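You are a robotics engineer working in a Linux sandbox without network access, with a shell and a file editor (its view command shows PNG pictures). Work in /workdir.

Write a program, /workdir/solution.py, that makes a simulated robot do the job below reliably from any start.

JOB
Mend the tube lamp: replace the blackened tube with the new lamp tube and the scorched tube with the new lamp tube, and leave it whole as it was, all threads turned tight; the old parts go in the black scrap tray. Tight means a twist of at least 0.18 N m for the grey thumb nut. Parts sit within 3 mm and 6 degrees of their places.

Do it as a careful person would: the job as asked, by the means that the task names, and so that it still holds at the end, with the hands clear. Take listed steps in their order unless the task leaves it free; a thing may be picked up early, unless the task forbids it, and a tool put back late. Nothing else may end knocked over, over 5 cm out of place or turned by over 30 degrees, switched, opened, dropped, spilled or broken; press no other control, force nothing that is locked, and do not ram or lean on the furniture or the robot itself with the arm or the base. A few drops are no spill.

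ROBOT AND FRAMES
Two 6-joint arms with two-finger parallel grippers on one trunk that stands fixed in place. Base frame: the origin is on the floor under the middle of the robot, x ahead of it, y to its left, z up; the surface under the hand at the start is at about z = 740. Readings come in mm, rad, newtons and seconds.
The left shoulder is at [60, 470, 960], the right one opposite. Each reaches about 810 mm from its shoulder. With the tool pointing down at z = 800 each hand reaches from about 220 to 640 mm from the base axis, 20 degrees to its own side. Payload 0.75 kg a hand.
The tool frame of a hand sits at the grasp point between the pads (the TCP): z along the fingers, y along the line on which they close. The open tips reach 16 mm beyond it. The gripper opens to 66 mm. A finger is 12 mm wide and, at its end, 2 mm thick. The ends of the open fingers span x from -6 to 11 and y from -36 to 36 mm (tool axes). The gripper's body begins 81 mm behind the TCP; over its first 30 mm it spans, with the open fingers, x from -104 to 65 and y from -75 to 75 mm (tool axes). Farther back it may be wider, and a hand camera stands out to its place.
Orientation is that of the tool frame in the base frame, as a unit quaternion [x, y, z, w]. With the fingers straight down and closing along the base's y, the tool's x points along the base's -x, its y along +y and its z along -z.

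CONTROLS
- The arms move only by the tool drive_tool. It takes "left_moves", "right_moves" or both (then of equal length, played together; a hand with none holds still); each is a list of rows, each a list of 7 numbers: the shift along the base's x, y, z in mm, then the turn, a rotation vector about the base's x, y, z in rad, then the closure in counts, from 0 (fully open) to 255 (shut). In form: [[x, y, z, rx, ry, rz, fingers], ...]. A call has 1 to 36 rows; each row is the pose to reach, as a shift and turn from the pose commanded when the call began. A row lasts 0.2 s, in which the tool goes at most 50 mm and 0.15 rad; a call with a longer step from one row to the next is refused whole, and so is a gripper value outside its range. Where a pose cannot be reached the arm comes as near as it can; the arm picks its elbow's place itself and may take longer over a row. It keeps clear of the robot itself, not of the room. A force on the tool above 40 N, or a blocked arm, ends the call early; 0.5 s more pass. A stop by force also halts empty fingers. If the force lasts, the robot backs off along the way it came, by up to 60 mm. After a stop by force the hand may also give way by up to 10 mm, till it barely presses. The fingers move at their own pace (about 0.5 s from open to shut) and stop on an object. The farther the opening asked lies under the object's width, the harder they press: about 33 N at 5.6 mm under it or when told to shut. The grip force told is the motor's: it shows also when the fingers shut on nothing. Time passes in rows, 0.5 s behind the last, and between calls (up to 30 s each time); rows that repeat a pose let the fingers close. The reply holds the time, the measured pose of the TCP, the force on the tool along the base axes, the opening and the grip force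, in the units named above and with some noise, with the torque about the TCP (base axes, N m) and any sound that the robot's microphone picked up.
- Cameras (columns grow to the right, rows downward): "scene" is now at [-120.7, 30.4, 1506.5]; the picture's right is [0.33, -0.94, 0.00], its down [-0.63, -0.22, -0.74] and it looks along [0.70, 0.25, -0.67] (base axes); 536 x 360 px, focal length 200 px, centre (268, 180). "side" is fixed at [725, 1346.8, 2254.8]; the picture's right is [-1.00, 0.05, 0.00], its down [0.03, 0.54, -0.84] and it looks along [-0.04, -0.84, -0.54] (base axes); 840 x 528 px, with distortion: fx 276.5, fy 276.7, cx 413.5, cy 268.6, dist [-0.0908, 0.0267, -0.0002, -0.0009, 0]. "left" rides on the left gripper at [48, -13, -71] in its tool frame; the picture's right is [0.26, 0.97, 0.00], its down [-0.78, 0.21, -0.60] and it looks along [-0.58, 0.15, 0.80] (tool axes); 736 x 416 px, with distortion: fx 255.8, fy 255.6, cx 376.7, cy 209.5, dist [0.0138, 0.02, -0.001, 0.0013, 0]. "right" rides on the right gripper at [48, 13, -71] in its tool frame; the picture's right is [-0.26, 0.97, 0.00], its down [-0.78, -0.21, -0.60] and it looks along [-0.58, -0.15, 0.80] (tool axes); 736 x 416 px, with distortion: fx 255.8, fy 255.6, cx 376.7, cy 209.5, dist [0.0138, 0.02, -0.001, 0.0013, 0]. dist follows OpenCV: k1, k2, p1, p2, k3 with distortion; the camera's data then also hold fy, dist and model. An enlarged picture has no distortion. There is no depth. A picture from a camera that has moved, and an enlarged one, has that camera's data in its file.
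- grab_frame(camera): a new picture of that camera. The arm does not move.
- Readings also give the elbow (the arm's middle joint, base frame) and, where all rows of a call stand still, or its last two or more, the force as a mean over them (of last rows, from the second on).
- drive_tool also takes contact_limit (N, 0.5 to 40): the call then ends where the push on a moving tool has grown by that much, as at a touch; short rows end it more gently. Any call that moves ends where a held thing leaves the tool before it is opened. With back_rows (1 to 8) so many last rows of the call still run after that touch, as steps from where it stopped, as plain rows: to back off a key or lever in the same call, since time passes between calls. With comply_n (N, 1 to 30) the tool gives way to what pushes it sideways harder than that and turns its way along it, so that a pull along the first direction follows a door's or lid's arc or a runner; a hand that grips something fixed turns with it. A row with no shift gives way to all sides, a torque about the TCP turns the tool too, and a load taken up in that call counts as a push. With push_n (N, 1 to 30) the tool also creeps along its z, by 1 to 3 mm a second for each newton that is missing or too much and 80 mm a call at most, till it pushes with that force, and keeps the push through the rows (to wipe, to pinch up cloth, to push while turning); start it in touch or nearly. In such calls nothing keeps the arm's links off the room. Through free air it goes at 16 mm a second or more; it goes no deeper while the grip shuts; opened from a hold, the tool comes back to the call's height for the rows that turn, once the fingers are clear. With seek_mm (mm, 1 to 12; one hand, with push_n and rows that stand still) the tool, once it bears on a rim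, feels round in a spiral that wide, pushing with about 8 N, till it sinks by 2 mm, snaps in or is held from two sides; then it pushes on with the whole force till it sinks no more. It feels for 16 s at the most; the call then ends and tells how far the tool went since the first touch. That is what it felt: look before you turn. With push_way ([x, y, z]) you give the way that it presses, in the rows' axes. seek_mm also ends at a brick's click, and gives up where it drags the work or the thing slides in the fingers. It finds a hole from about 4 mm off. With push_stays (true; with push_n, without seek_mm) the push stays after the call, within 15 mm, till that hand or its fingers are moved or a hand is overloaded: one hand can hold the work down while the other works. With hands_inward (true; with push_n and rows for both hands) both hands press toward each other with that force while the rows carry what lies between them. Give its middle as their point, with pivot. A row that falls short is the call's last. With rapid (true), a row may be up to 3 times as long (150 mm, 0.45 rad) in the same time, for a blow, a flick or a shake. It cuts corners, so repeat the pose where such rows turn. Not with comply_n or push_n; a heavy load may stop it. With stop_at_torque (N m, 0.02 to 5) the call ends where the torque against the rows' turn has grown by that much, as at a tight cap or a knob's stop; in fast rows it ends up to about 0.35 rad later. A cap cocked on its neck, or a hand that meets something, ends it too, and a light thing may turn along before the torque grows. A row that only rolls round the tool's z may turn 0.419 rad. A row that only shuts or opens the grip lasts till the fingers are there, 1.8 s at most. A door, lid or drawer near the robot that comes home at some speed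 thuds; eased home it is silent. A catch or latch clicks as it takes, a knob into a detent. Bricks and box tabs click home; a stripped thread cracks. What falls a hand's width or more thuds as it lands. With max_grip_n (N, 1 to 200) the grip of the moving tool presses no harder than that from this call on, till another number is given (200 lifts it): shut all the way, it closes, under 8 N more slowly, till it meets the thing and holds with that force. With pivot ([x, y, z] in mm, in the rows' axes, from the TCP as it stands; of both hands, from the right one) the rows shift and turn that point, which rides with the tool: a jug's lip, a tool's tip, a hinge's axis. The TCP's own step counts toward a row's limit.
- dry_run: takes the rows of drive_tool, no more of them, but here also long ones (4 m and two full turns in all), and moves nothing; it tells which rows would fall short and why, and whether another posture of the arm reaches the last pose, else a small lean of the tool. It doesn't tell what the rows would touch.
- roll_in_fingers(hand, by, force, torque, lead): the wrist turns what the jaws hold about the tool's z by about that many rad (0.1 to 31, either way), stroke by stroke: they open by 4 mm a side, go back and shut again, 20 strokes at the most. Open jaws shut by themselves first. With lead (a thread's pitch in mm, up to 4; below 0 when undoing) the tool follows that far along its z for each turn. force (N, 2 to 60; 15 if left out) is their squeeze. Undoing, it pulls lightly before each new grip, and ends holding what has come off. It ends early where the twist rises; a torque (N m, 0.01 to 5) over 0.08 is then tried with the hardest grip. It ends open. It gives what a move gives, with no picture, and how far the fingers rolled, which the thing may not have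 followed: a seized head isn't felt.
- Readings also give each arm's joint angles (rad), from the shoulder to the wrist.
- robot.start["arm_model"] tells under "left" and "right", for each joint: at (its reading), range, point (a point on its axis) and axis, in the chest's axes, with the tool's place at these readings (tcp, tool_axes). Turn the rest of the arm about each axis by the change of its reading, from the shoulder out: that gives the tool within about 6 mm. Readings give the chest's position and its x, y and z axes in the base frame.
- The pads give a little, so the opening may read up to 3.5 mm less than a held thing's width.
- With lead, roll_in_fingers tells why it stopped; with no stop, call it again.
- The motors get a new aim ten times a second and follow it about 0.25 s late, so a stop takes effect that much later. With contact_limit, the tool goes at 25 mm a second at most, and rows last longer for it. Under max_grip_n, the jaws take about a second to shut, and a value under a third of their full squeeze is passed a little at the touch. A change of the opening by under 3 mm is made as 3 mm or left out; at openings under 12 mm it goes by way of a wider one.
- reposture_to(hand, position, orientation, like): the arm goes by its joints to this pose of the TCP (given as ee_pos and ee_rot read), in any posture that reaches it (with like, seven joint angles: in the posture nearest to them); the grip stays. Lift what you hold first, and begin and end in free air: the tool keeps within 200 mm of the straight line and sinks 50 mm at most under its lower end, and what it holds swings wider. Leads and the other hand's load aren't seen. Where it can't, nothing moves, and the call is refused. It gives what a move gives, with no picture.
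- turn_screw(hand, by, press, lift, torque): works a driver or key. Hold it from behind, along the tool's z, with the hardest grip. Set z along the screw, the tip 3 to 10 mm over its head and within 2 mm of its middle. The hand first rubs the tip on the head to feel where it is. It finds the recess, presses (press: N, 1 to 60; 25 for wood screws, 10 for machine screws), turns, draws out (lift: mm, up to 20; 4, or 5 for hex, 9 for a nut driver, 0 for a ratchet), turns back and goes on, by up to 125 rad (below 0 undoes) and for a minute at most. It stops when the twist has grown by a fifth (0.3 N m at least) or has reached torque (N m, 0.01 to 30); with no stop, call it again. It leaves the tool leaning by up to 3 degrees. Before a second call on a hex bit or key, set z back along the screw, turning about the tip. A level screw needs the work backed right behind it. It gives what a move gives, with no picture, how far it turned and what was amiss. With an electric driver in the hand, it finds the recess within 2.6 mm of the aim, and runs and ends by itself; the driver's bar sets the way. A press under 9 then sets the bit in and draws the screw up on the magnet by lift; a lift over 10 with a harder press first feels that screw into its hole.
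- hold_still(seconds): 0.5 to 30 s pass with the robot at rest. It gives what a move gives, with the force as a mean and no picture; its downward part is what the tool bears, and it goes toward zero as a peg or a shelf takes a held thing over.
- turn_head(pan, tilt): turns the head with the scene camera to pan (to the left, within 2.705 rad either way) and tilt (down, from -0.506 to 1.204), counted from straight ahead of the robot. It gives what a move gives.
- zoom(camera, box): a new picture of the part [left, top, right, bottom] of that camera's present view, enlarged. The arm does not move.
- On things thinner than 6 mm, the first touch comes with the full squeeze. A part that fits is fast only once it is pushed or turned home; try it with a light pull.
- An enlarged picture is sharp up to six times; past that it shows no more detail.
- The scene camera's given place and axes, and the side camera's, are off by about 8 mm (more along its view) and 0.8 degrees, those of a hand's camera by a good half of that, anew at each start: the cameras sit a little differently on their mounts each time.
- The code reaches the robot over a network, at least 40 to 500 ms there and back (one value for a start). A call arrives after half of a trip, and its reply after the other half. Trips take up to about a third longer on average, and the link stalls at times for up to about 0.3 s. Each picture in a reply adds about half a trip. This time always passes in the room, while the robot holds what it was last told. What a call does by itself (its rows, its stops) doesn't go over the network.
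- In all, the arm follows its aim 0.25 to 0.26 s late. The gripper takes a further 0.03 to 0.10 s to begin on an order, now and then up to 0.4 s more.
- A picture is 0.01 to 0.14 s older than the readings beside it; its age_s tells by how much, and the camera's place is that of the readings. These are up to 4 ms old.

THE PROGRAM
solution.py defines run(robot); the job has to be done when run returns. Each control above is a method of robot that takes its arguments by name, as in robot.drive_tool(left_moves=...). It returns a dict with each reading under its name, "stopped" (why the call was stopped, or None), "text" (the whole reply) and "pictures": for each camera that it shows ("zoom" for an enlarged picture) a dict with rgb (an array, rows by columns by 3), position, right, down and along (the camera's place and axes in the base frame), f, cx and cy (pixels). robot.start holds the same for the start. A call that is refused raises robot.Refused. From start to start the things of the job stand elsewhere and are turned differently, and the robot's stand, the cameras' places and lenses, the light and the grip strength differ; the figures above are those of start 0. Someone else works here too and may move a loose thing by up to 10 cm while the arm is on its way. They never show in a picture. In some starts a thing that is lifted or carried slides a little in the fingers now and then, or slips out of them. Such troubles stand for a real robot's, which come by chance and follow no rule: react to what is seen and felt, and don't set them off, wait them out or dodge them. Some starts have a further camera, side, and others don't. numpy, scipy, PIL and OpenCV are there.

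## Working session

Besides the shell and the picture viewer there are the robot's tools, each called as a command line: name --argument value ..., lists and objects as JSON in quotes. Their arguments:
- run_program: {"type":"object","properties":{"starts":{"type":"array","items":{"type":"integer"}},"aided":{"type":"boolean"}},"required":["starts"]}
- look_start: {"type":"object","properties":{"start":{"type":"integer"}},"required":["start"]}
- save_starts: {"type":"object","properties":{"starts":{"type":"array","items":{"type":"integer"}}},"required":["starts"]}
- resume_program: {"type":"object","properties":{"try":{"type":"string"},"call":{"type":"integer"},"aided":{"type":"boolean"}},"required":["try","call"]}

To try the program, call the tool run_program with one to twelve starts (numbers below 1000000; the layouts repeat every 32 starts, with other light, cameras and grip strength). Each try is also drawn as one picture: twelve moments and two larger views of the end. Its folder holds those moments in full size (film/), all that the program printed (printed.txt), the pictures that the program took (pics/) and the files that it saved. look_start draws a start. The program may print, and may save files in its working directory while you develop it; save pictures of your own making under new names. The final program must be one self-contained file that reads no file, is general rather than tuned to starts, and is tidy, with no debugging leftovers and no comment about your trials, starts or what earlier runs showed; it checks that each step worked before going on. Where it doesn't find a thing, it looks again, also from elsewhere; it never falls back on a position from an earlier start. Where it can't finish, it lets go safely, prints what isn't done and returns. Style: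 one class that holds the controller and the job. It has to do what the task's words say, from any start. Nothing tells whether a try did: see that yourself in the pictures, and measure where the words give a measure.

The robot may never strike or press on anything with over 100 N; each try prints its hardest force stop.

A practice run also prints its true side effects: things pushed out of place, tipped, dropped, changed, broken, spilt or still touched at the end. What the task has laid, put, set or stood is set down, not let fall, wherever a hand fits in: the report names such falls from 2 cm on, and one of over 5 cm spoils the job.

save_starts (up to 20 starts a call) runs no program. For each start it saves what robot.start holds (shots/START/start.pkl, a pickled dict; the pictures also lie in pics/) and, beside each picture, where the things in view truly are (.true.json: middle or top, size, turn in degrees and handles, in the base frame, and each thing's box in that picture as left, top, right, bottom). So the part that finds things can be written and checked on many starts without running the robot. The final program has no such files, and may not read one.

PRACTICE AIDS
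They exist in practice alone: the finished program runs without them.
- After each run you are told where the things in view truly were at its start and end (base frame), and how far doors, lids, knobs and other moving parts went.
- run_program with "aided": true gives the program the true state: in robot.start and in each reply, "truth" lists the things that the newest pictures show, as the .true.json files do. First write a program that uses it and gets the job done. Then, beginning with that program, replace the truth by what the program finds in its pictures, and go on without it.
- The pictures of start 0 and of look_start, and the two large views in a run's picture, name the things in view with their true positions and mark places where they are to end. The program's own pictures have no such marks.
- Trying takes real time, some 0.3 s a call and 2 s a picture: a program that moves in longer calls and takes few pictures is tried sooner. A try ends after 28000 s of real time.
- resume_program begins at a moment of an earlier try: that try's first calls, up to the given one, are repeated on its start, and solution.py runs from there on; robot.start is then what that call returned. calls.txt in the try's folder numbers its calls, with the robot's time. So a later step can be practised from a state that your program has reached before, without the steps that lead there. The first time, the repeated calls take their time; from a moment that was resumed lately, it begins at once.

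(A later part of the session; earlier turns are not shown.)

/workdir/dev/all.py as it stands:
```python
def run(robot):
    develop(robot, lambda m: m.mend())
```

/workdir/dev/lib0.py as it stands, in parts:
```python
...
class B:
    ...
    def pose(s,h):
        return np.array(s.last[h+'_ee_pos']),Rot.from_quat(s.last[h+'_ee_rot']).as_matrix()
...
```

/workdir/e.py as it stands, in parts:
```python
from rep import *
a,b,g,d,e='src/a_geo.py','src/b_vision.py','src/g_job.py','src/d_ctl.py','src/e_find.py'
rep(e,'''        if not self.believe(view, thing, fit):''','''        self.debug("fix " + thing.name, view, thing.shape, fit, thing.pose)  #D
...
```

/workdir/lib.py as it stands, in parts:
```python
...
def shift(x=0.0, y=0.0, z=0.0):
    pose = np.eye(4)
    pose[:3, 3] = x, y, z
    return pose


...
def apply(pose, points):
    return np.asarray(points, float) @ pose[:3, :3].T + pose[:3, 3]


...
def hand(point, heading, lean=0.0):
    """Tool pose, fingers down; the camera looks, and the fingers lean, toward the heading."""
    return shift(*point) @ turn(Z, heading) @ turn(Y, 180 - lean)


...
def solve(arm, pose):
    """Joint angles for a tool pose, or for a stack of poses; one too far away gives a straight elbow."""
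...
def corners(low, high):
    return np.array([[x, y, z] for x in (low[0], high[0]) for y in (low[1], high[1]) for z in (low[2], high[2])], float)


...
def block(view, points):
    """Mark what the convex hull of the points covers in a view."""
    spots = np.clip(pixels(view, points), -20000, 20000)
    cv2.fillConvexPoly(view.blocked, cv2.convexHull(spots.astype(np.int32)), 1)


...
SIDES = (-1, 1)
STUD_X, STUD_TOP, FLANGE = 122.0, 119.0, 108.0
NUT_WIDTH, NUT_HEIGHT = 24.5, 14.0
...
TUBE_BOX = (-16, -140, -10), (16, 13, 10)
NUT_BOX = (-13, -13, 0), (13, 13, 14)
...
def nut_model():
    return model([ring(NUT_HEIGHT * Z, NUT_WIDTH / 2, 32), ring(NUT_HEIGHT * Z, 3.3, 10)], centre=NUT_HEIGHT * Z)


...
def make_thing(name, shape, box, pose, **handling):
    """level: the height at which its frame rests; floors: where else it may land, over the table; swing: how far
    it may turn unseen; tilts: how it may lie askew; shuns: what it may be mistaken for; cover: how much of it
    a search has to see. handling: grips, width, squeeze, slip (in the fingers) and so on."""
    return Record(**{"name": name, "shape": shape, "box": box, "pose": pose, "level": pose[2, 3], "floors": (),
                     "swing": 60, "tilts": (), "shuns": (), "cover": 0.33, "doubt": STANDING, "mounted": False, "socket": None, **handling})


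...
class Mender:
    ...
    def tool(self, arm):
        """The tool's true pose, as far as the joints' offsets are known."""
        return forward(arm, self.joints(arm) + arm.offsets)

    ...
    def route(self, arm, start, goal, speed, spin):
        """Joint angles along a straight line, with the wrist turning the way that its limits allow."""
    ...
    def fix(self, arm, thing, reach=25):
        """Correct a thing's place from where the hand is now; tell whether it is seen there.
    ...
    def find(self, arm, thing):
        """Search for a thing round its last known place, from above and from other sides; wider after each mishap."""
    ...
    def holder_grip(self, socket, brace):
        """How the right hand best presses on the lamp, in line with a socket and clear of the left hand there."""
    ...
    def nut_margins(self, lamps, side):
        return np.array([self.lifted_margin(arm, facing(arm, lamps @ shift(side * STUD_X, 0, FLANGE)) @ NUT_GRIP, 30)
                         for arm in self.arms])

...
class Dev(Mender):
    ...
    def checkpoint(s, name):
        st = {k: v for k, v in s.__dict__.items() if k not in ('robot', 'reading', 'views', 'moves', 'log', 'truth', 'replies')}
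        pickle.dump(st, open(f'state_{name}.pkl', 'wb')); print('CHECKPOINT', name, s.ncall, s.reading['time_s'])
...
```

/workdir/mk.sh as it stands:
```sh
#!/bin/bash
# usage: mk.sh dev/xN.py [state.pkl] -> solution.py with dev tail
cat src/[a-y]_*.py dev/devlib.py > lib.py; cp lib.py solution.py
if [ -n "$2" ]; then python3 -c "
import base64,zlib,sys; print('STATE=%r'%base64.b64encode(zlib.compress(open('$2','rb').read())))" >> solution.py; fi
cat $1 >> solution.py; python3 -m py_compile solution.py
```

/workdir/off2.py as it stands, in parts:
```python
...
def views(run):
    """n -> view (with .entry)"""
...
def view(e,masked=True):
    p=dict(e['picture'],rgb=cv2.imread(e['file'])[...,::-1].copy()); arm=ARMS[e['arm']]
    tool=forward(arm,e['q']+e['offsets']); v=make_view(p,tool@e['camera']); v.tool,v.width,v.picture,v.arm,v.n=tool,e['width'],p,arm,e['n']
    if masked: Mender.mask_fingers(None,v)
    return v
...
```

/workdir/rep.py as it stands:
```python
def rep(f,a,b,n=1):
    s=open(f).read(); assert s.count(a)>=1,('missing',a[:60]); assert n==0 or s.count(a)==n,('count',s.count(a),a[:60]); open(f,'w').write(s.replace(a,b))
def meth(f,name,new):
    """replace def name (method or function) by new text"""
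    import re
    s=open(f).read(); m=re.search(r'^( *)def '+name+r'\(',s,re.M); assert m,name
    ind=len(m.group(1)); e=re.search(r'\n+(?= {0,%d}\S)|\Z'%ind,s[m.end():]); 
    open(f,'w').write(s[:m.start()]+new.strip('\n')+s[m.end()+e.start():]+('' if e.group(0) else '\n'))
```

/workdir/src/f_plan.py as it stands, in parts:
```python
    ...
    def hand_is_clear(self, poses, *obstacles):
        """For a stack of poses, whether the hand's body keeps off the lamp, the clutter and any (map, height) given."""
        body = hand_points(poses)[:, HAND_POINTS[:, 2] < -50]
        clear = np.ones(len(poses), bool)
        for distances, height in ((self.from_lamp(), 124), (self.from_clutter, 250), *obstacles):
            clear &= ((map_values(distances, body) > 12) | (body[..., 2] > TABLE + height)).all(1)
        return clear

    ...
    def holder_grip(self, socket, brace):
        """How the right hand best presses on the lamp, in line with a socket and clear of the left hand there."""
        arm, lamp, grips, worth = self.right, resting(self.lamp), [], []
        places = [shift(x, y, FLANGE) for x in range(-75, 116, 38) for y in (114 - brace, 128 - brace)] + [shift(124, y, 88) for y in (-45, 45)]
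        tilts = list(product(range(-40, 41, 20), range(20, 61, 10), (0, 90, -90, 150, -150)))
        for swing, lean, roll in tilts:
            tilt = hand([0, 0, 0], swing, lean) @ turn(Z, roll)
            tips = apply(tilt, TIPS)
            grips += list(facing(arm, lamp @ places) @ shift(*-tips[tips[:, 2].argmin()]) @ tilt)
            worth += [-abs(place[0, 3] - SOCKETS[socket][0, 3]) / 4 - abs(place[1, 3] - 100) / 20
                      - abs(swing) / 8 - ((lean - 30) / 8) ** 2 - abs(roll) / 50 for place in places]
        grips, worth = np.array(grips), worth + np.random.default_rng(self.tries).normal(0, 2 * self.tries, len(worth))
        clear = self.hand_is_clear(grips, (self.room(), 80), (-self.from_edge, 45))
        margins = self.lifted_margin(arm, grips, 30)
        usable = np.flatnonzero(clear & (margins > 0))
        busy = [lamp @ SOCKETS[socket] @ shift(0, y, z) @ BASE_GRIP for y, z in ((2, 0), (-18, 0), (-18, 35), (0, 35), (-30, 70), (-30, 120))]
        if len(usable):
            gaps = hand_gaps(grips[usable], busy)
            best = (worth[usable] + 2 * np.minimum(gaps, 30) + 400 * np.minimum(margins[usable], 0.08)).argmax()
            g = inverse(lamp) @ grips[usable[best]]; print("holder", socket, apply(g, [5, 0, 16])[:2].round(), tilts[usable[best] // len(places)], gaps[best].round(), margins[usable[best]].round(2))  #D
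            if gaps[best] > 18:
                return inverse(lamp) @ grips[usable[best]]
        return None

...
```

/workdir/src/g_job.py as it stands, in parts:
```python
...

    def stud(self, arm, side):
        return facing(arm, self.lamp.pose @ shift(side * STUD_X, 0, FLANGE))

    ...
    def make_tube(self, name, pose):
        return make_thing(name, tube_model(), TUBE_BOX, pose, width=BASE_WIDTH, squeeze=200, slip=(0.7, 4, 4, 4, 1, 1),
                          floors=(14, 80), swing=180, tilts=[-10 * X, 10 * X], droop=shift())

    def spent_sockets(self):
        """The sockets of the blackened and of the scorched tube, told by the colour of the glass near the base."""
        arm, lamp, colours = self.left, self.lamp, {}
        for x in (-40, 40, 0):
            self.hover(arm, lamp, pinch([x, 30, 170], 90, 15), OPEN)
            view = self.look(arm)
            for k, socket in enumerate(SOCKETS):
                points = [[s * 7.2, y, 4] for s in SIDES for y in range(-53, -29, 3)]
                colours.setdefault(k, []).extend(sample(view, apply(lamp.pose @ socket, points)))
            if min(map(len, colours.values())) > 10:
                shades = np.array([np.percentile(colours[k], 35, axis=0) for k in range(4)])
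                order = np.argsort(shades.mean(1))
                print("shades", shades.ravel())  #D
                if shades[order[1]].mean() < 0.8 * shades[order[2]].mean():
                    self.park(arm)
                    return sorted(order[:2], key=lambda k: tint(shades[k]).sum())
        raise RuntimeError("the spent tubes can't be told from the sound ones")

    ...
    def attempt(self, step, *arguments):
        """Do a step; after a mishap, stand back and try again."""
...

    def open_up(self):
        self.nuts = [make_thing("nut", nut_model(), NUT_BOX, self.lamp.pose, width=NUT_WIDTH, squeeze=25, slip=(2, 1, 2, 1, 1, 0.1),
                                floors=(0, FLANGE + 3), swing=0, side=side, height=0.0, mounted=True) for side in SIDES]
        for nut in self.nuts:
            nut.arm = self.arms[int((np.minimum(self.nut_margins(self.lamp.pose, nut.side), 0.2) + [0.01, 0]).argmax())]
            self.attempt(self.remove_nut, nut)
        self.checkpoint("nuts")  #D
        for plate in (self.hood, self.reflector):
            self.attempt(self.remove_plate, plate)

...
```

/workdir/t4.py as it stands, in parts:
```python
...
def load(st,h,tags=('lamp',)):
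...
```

run_program --starts '[181,182,183,185,186,187,188,190,191,193,199,211]' --aided true

```text
start 181: the program ran to its end; ended at 145 s after 71 calls; force stops 0; side effects: none; picture: runs/041_start181/film.png
truly, at the start (base frame, mm): tube lamp middle [407.0, 119.0, 799.0], turned -97.0 degrees; lamp hood middle [374.0, 123.0, 851.0], turned -97.0 degrees; lamp tube middle [458.0, 476.0, 762.0], turned -100.0 degrees; lamp tube middle [448.0, 418.0, 762.0], turned -100.0 degrees; grey thumb nut middle [389.0, 244.0, 855.0], turned -97.0 degrees; grey thumb nut middle [359.0, 2.0, 855.0], turned -97.0 degrees; black scrap tray top [401.0, -345.0, 744.0], turned -50.0 degrees; black scrap tray middle [401.0, -345.0, 755.0], turned -50.0 degrees
truly, at the end (base frame, mm): tube lamp middle [407.0, 119.0, 799.0], turned -97.0 degrees; lamp hood middle [374.0, 123.0, 851.0], turned -97.0 degrees; lamp tube middle [458.0, 476.0, 762.0], turned -100.0 degrees; lamp tube middle [448.0, 418.0, 762.0], turned -100.0 degrees; grey thumb nut middle [389.0, 244.0, 855.0], turned -97.0 degrees; grey thumb nut middle [359.0, 2.0, 855.0], turned -97.0 degrees; black scrap tray top [401.0, -345.0, 744.0], turned -50.0 degrees; blue tube tray middle [456.0, 446.0, 752.0], turned -100.0 degrees; tube lamp leaflet middle [745.0, 155.0, 873.0], turned -103.0 degrees; black scrap tray middle [401.0, -345.0, 755.0], turned -50.0 degrees

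start 182: the program ran to its end; ended at 197 s after 89 calls; force stops 0; side effects: none; picture: runs/041_start182/film.png
truly, at the start (base frame, mm): tube lamp middle [464.0, 203.0, 799.0], turned -65.0 degrees; lamp hood middle [434.0, 189.0, 851.0], turned -65.0 degrees; lamp tube middle [404.0, 578.0, 762.0], turned -95.0 degrees; lamp tube middle [399.0, 520.0, 762.0], turned -95.0 degrees; grey thumb nut middle [382.0, 300.0, 855.0], turned -65.0 degrees; grey thumb nut middle [486.0, 79.0, 855.0], turned -65.0 degrees; black scrap tray top [446.0, -193.0, 744.0], turned -107.0 degrees; black scrap tray middle [446.0, -193.0, 755.0], turned -107.0 degrees; blue tube tray middle [405.0, 549.0, 752.0], turned -95.0 degrees; tube lamp leaflet middle [760.0, 251.0, 873.0], turned -92.0 degrees
truly, at the end (base frame, mm): tube lamp middle [439.0, 104.0, 799.0], turned -103.0 degrees; lamp hood middle [407.0, 111.0, 851.0], turned -103.0 degrees; lamp tube middle [404.0, 578.0, 762.0], turned -95.0 degrees; lamp tube middle [399.0, 520.0, 762.0], turned -95.0 degrees; grey thumb nut middle [434.0, 230.0, 855.0], turned -103.0 degrees; grey thumb nut middle [380.0, -8.0, 855.0], turned -103.0 degrees; black scrap tray top [446.0, -193.0, 744.0], turned -107.0 degrees; tube lamp leaflet middle [760.0, 251.0, 873.0], turned -92.0 degrees; blue tube tray middle [405.0, 549.0, 752.0], turned -95.0 degrees

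start 183: the program ran to its end; ended at 202 s after 88 calls; force stops 0; side effects: none; picture: runs/041_start183/film.png
truly, at the start (base frame, mm): tube lamp middle [474.0, 180.0, 799.0], turned -137.0 degrees; lamp hood middle [451.0, 204.0, 851.0], turned -137.0 degrees; lamp tube middle [447.0, 528.0, 762.0], turned -107.0 degrees; lamp tube middle [430.0, 473.0, 762.0], turned -107.0 degrees; grey thumb nut middle [541.0, 287.0, 855.0], turned -137.0 degrees; grey thumb nut middle [362.0, 121.0, 855.0], turned -137.0 degrees; black scrap tray top [508.0, -243.0, 744.0], turned -71.0 degrees; black scrap tray middle [508.0, -243.0, 755.0], turned -71.0 degrees; blue tube tray middle [442.0, 499.0, 752.0], turned -107.0 degrees
truly, at the end (base frame, mm): tube lamp middle [462.0, 46.0, 799.0], turned -135.0 degrees; lamp hood middle [439.0, 70.0, 851.0], turned -135.0 degrees; lamp tube middle [447.0, 528.0, 762.0], turned -107.0 degrees; lamp tube middle [430.0, 473.0, 762.0], turned -107.0 degrees; grey thumb nut middle [526.0, 155.0, 855.0], turned -135.0 degrees; grey thumb nut middle [352.0, -16.0, 855.0], turned -135.0 degrees; black scrap tray top [508.0, -243.0, 744.0], turned -71.0 degrees; tube lamp leaflet middle [819.0, 154.0, 873.0], turned -92.0 degrees; blue tube tray middle [442.0, 499.0, 752.0], turned -107.0 degrees; black scrap tray middle [508.0, -243.0, 755.0], turned -71.0 degrees

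start 185: the program ran to its end; ended at 200 s after 89 calls; force stops 0; side effects: none; picture: runs/041_start185/film.png
truly, at the start (base frame, mm): tube lamp middle [421.0, 173.0, 799.0], turned -76.0 degrees; lamp hood middle [389.0, 165.0, 851.0], turned -76.0 degrees; lamp tube middle [454.0, 633.0, 762.0], turned -101.0 degrees; lamp tube middle [443.0, 576.0, 762.0], turned -101.0 degrees; grey thumb nut middle [361.0, 284.0, 855.0], turned -76.0 degrees; grey thumb nut middle [418.0, 46.0, 855.0], turned -76.0 degrees; black scrap tray top [417.0, -136.0, 744.0], turned -104.0 degrees; black scrap tray middle [417.0, -136.0, 755.0], turned -104.0 degrees; tube lamp leaflet middle [730.0, 159.0, 873.0], turned -103.0 degrees; blue tube tray middle [452.0, 604.0, 752.0], turned -101.0 degrees
truly, at the end (base frame, mm): tube lamp middle [410.0, 148.0, 799.0], turned -102.0 degrees; lamp hood middle [378.0, 155.0, 851.0], turned -102.0 degrees; lamp tube middle [454.0, 633.0, 762.0], turned -101.0 degrees; lamp tube middle [443.0, 576.0, 762.0], turned -101.0 degrees; grey thumb nut middle [404.0, 274.0, 855.0], turned -102.0 degrees; grey thumb nut middle [352.0, 36.0, 855.0], turned -102.0 degrees; black scrap tray top [417.0, -136.0, 744.0], turned -104.0 degrees; tube lamp leaflet middle [730.0, 159.0, 873.0], turned -103.0 degrees; blue tube tray middle [452.0, 604.0, 752.0], turned -101.0 degrees

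start 186: the program ran to its end; ended at 220 s after 89 calls; force stops 0; side effects: none; picture: runs/041_start186/film.png
truly, at the start (base frame, mm): tube lamp middle [468.0, 71.0, 799.0], turned -68.0 degrees; lamp hood middle [438.0, 59.0, 851.0], turned -68.0 degrees; lamp tube middle [501.0, 535.0, 762.0], turned -114.0 degrees; lamp tube middle [477.0, 482.0, 762.0], turned -114.0 degrees; grey thumb nut middle [392.0, 172.0, 855.0], turned -68.0 degrees; grey thumb nut middle [483.0, -55.0, 855.0], turned -68.0 degrees; black scrap tray top [414.0, -325.0, 744.0], turned -102.0 degrees; black scrap tray middle [414.0, -325.0, 755.0], turned -102.0 degrees; tube lamp leaflet middle [774.0, 186.0, 873.0], turned -88.0 degrees; blue tube tray middle [492.0, 507.0, 752.0], turned -114.0 degrees
truly, at the end (base frame, mm): tube lamp middle [474.0, 58.0, 799.0], turned -99.0 degrees; lamp hood middle [442.0, 63.0, 851.0], turned -99.0 degrees; lamp tube middle [501.0, 535.0, 762.0], turned -114.0 degrees; lamp tube middle [477.0, 482.0, 762.0], turned -114.0 degrees; grey thumb nut middle [461.0, 183.0, 855.0], turned -99.0 degrees; grey thumb nut middle [422.0, -57.0, 855.0], turned -99.0 degrees; black scrap tray top [414.0, -325.0, 744.0], turned -102.0 degrees; tube lamp leaflet middle [774.0, 186.0, 873.0], turned -88.0 degrees; blue tube tray middle [492.0, 507.0, 752.0], turned -114.0 degrees; black scrap tray middle [414.0, -325.0, 755.0], turned -102.0 degrees

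start 187: the program ran to its end; ended at 217 s after 90 calls; force stops 0; side effects: none; picture: runs/041_start187/film.png
truly, at the start (base frame, mm): tube lamp middle [462.0, 141.0, 799.0], turned -48.0 degrees; lamp hood middle [438.0, 119.0, 851.0], turned -48.0 degrees; lamp tube middle [491.0, 520.0, 762.0], turned -89.0 degrees; lamp tube middle [492.0, 462.0, 762.0], turned -89.0 degrees; grey thumb nut middle [355.0, 209.0, 855.0], turned -48.0 degrees; grey thumb nut middle [520.0, 29.0, 855.0], turned -48.0 degrees; black scrap tray top [533.0, -261.0, 744.0], turned -58.0 degrees; black scrap tray middle [533.0, -261.0, 755.0], turned -58.0 degrees; blue tube tray middle [495.0, 491.0, 752.0], turned -89.0 degrees
truly, at the end (base frame, mm): tube lamp middle [465.0, 87.0, 799.0], turned -100.0 degrees; lamp hood middle [433.0, 93.0, 851.0], turned -100.0 degrees; lamp tube middle [491.0, 520.0, 762.0], turned -89.0 degrees; lamp tube middle [492.0, 462.0, 762.0], turned -89.0 degrees; grey thumb nut middle [455.0, 213.0, 855.0], turned -100.0 degrees; grey thumb nut middle [411.0, -27.0, 855.0], turned -100.0 degrees; black scrap tray top [533.0, -261.0, 744.0], turned -58.0 degrees; blue tube tray middle [495.0, 491.0, 752.0], turned -89.0 degrees; tube lamp leaflet middle [825.0, 173.0, 873.0], turned -88.0 degrees

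start 188: the program ran to its end; ended at 216 s after 91 calls; force stops 0; side effects: none; picture: runs/041_start188/film.png
truly, at the start (base frame, mm): tube lamp middle [457.0, 104.0, 799.0], turned -36.0 degrees; lamp hood middle [438.0, 78.0, 851.0], turned -36.0 degrees; lamp tube middle [458.0, 473.0, 762.0], turned -93.0 degrees; lamp tube middle [454.0, 415.0, 762.0], turned -93.0 degrees; grey thumb nut middle [339.0, 149.0, 855.0], turned -36.0 degrees; grey thumb nut middle [537.0, 6.0, 855.0], turned -36.0 degrees; black scrap tray top [500.0, -356.0, 744.0], turned -89.0 degrees; blue tube tray middle [460.0, 444.0, 752.0], turned -93.0 degrees; black scrap tray middle [500.0, -356.0, 755.0], turned -89.0 degrees
truly, at the end (base frame, mm): tube lamp middle [392.0, 121.0, 799.0], turned -89.0 degrees; lamp hood middle [359.0, 120.0, 851.0], turned -89.0 degrees; lamp tube middle [458.0, 473.0, 762.0], turned -93.0 degrees; lamp tube middle [454.0, 415.0, 762.0], turned -93.0 degrees; grey thumb nut middle [358.0, 242.0, 855.0], turned -89.0 degrees; grey thumb nut middle [361.0, -2.0, 855.0], turned -89.0 degrees; black scrap tray top [500.0, -356.0, 744.0], turned -89.0 degrees; blue tube tray middle [460.0, 444.0, 752.0], turned -93.0 degrees; black scrap tray middle [500.0, -356.0, 755.0], turned -89.0 degrees

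start 190: the program ran to its end; ended at 235 s after 93 calls; force stops 0; side effects: none; picture: runs/041_start190/film.png
truly, at the start (base frame, mm): tube lamp middle [478.0, 72.0, 799.0], turned -42.0 degrees; lamp hood middle [456.0, 47.0, 851.0], turned -42.0 degrees; lamp tube middle [483.0, 632.0, 762.0], turned -105.0 degrees; lamp tube middle [468.0, 575.0, 762.0], turned -105.0 degrees; grey thumb nut middle [366.0, 129.0, 855.0], turned -42.0 degrees; grey thumb nut middle [547.0, -34.0, 855.0], turned -42.0 degrees; black scrap tray top [484.0, -232.0, 744.0], turned -66.0 degrees; black scrap tray middle [484.0, -232.0, 755.0], turned -66.0 degrees
truly, at the end (base frame, mm): tube lamp middle [442.0, 80.0, 799.0], turned -94.0 degrees; lamp hood middle [409.0, 82.0, 851.0], turned -94.0 degrees; lamp tube middle [483.0, 632.0, 762.0], turned -105.0 degrees; lamp tube middle [468.0, 575.0, 762.0], turned -105.0 degrees; grey thumb nut middle [418.0, 204.0, 855.0], turned -94.0 degrees; black scrap tray top [484.0, -232.0, 744.0], turned -66.0 degrees; tube lamp leaflet middle [837.0, 259.0, 873.0], turned -92.0 degrees; blue tube tray middle [479.0, 603.0, 752.0], turned -105.0 degrees

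start 191: the program ran to its end; ended at 220 s after 89 calls; force stops 0; side effects: none; picture: runs/041_start191/film.png
truly, at the start (base frame, mm): tube lamp middle [431.0, 18.0, 799.0], turned -98.0 degrees; lamp hood middle [398.0, 22.0, 851.0], turned -98.0 degrees; lamp tube middle [459.0, 372.0, 762.0], turned -102.0 degrees; lamp tube middle [447.0, 315.0, 762.0], turned -102.0 degrees; grey thumb nut middle [415.0, 143.0, 855.0], turned -98.0 degrees; grey thumb nut middle [381.0, -99.0, 855.0], turned -98.0 degrees; black scrap tray top [372.0, -457.0, 744.0], turned -92.0 degrees; blue tube tray middle [456.0, 343.0, 752.0], turned -102.0 degrees; black scrap tray middle [372.0, -457.0, 755.0], turned -92.0 degrees; tube lamp leaflet middle [734.0, -39.0, 873.0], turned -92.0 degrees
truly, at the end (base frame, mm): tube lamp middle [435.0, 29.0, 799.0], turned -107.0 degrees; lamp hood middle [403.0, 39.0, 851.0], turned -107.0 degrees; lamp tube middle [459.0, 372.0, 762.0], turned -102.0 degrees; lamp tube middle [447.0, 315.0, 762.0], turned -102.0 degrees; grey thumb nut middle [438.0, 156.0, 855.0], turned -107.0 degrees; grey thumb nut middle [368.0, -78.0, 855.0], turned -107.0 degrees; black scrap tray top [372.0, -457.0, 744.0], turned -92.0 degrees; blue tube tray middle [456.0, 343.0, 752.0], turned -102.0 degrees; black scrap tray middle [372.0, -457.0, 755.0], turned -92.0 degrees; tube lamp leaflet middle [734.0, -39.0, 873.0], turned -92.0 degrees

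start 193: the program ran to its end; ended at 214 s after 89 calls; force stops 0; side effects: none; picture: runs/041_start193/film.png
truly, at the start (base frame, mm): tube lamp middle [412.0, 66.0, 799.0], turned -87.0 degrees; lamp hood middle [379.0, 65.0, 851.0], turned -87.0 degrees; lamp tube middle [381.0, 483.0, 762.0], turned -99.0 degrees; lamp tube middle [372.0, 426.0, 762.0], turned -99.0 degrees; grey thumb nut middle [374.0, 187.0, 855.0], turned -87.0 degrees; grey thumb nut middle [385.0, -57.0, 855.0], turned -87.0 degrees; black scrap tray top [518.0, -381.0, 744.0], turned -114.0 degrees; black scrap tray middle [518.0, -381.0, 755.0], turned -114.0 degrees
truly, at the end (base frame, mm): tube lamp middle [423.0, 92.0, 799.0], turned -104.0 degrees; lamp hood middle [391.0, 100.0, 851.0], turned -104.0 degrees; lamp tube middle [381.0, 483.0, 762.0], turned -99.0 degrees; lamp tube middle [372.0, 426.0, 762.0], turned -99.0 degrees; grey thumb nut middle [421.0, 219.0, 855.0], turned -104.0 degrees; grey thumb nut middle [362.0, -18.0, 855.0], turned -104.0 degrees; black scrap tray top [518.0, -381.0, 744.0], turned -114.0 degrees; blue tube tray middle [380.0, 454.0, 752.0], turned -99.0 degrees; tube lamp leaflet middle [793.0, 56.0, 873.0], turned -78.0 degrees; black scrap tray middle [518.0, -381.0, 755.0], turned -114.0 degrees

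start 199: the program ran to its end; ended at 191 s after 90 calls; force stops 0; side effects: none; picture: runs/041_start199/film.png
truly, at the start (base frame, mm): tube lamp middle [462.0, -77.0, 799.0], turned -89.0 degrees; lamp hood middle [429.0, -78.0, 851.0], turned -89.0 degrees; lamp tube middle [468.0, 530.0, 762.0], turned -107.0 degrees; lamp tube middle [451.0, 475.0, 762.0], turned -107.0 degrees; grey thumb nut middle [427.0, 44.0, 855.0], turned -89.0 degrees; grey thumb nut middle [432.0, -200.0, 855.0], turned -89.0 degrees; black scrap tray top [525.0, -326.0, 744.0], turned -76.0 degrees
truly, at the end (base frame, mm): tube lamp middle [416.0, 0.0, 799.0], turned -121.0 degrees; lamp hood middle [388.0, 17.0, 851.0], turned -121.0 degrees; lamp tube middle [468.0, 530.0, 762.0], turned -107.0 degrees; lamp tube middle [451.0, 475.0, 762.0], turned -107.0 degrees; grey thumb nut middle [451.0, 121.0, 855.0], turned -121.0 degrees; grey thumb nut middle [325.0, -88.0, 855.0], turned -121.0 degrees; black scrap tray top [525.0, -326.0, 744.0], turned -76.0 degrees; tube lamp leaflet middle [786.0, 27.0, 873.0], turned -107.0 degrees; blue tube tray middle [463.0, 501.0, 752.0], turned -107.0 degrees

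start 211: the program ran to its end; ended at 149 s after 71 calls; force stops 0; side effects: none; picture: runs/041_start211/film.png
truly, at the start (base frame, mm): tube lamp middle [458.0, 93.0, 799.0], turned -118.0 degrees; lamp hood middle [428.0, 108.0, 851.0], turned -118.0 degrees; lamp tube middle [423.0, 583.0, 762.0], turned -106.0 degrees; lamp tube middle [407.0, 527.0, 762.0], turned -106.0 degrees; grey thumb nut middle [485.0, 216.0, 855.0], turned -118.0 degrees; grey thumb nut middle [372.0, 0.0, 855.0], turned -118.0 degrees; black scrap tray top [401.0, -174.0, 744.0], turned -99.0 degrees; black scrap tray middle [401.0, -174.0, 755.0], turned -99.0 degrees
truly, at the end (base frame, mm): tube lamp middle [458.0, 93.0, 799.0], turned -118.0 degrees; lamp hood middle [428.0, 108.0, 851.0], turned -118.0 degrees; lamp tube middle [423.0, 583.0, 762.0], turned -106.0 degrees; lamp tube middle [407.0, 527.0, 762.0], turned -106.0 degrees; grey thumb nut middle [485.0, 216.0, 855.0], turned -118.0 degrees; grey thumb nut middle [372.0, 0.0, 855.0], turned -118.0 degrees; black scrap tray top [401.0, -174.0, 744.0], turned -99.0 degrees; tube lamp leaflet middle [792.0, 30.0, 873.0], turned -74.0 degrees; blue tube tray middle [418.0, 554.0, 752.0], turned -106.0 degrees; black scrap tray middle [401.0, -174.0, 755.0], turned -99.0 degrees
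```

```bash
cd /workdir && tail -7 runs/041_start181/out.txt | cut -c1-200
```

```text
  File "solution.py", line 1176, in believe
    seen = fit.share > 0.55 and fit.support > 8 and fit.spread[:2].max() < 3.6 and self.is_apart(thing, fit.pose)
                                                                                   ~~~~~~~~~~~~~^^^^^^^^^^^^^^^^^
  File "solution.py", line 1139, in is_apart
    others += [(NUT_BOX, self.stud(nut.arm, nut.side)) for nut in self.nuts if nut.mounted]
                                   ^^^^^^^
AttributeError: 'types.SimpleNamespace' object has no attribute 'arm'
```

```bash
cd /workdir && python3 - <<'E'
from rep import *
f='src/g_job.py'
meth(f,'open_up','''
    def open_up(self):
        self.nuts = [self.make_nut(side) for side in SIDES]
        for nut in self.nuts:
            self.attempt(self.remove_nut, nut)
        self.checkpoint("nuts")  #D
        for plate in (self.hood, self.reflector):
            self.attempt(self.remove_plate, plate)
''')
rep(f,'''    def stud(self, arm, side):''','''    def make_nut(self, side):
        """The nut on one side of the lamp, with the arm that turns it: the left one unless the right reaches better."""
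        left, right = np.minimum(self.nut_margins(self.lamp.pose, side), 0.2)
        return make_thing("nut", nut_model(), NUT_BOX, self.lamp.pose, width=NUT_WIDTH, squeeze=25, mounted=True,
                          slip=(2, 1, 2, 1, 1, 0.1), floors=(0, FLANGE + 3), swing=0, side=side, height=0.0,
                          arm=self.right if right > left + 0.01 else self.left)

    def stud(self, arm, side):''')
E
./mk.sh dev/all.py; rm -rf runs/041_*; cat > t46.py <<'E'
from off2 import *
run='040_start179'; V=views(run); st=pickle.load(open(f'runs/{run}/state_black.pkl','rb')); m=Mender.__new__(Mender); m.__dict__.update(st)
m.travel=lambda *a:None; m.grip=lambda *a:None; m.debug=lambda tag,v,s,f,b:print(tag,round(f.share,2),round(f.score),f.pose[:3,3],b[:3,3])
def lp(n):
    e=V[n]; v=view(e)
    if e['held'] is not None: block(v,apply(v.tool@e['held'],corners(*np.array(TUBE_BOX)+[[-2],[2]])))
    m.look_past=lambda arm:v
lp(417); m.find(m.right,m.scrap); print(m.fix(m.right,m.scrap))
t=m.make_tube('scorched',m.scrap.pose@shift(18,108,30)); t.level=754; m.tries=1; lp(437); m.find(m.left,t); print(m.fix(m.left,t))
print(m.holder_grip(0,4)[:3,3])
q=np.array([0.6,0.36,1.95,1.56,0.38,2.79]); print(np.array(m.route(m.right,q,hand([290,-560,1060],0),140,0.45))[::4,3:].T)
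E
./py t46.py
```

```text
find scrap tray 1.0 39 [ 400.  -179.   739.6] [ 402.  -179.5  737.2]
fix scrap tray 1.0 31 [ 399.7 -178.8  739.9] [ 400.  -179.   739.6]
True
find scorched 0.81 52 [ 504.4 -212.3  765.7] [ 503.3 -213.8  770.1]
fix scorched 0.79 55 [ 504.4 -212.2  766.8] [ 504.4 -212.3  765.7]
True
holder 0 [ 34. 122.] (0, 40, 150) 34.0 0.2
[ 47.7 120.3 121. ]
[[ 1.6  1.6  1.5  1.3  1.   0.7  0.4  0.2  0.1 -0. ]
 [ 0.4  0.4  0.5  0.7  0.8  1.   1.3  1.4  1.5  1.5]
 [ 2.8  2.6  2.1  1.7  1.3  0.8  0.3 -0.  -0.3 -0.4]]
```

```bash
cd /workdir && python3 - <<'E'
from rep import *
f='src/f_plan.py'
rep(f,'''        clear = self.hand_is_clear(grips''','''        worth -= 40 * np.maximum(abs(solve(arm, grips)[:, 5]) - 2.55, 0)
        clear = self.hand_is_clear(grips''')
E
./mk.sh dev/all.py; ./py t46.py | grep holder
```

```text
holder 0 [ 36. 124.] (20, 30, 0) 32.0 0.17
```

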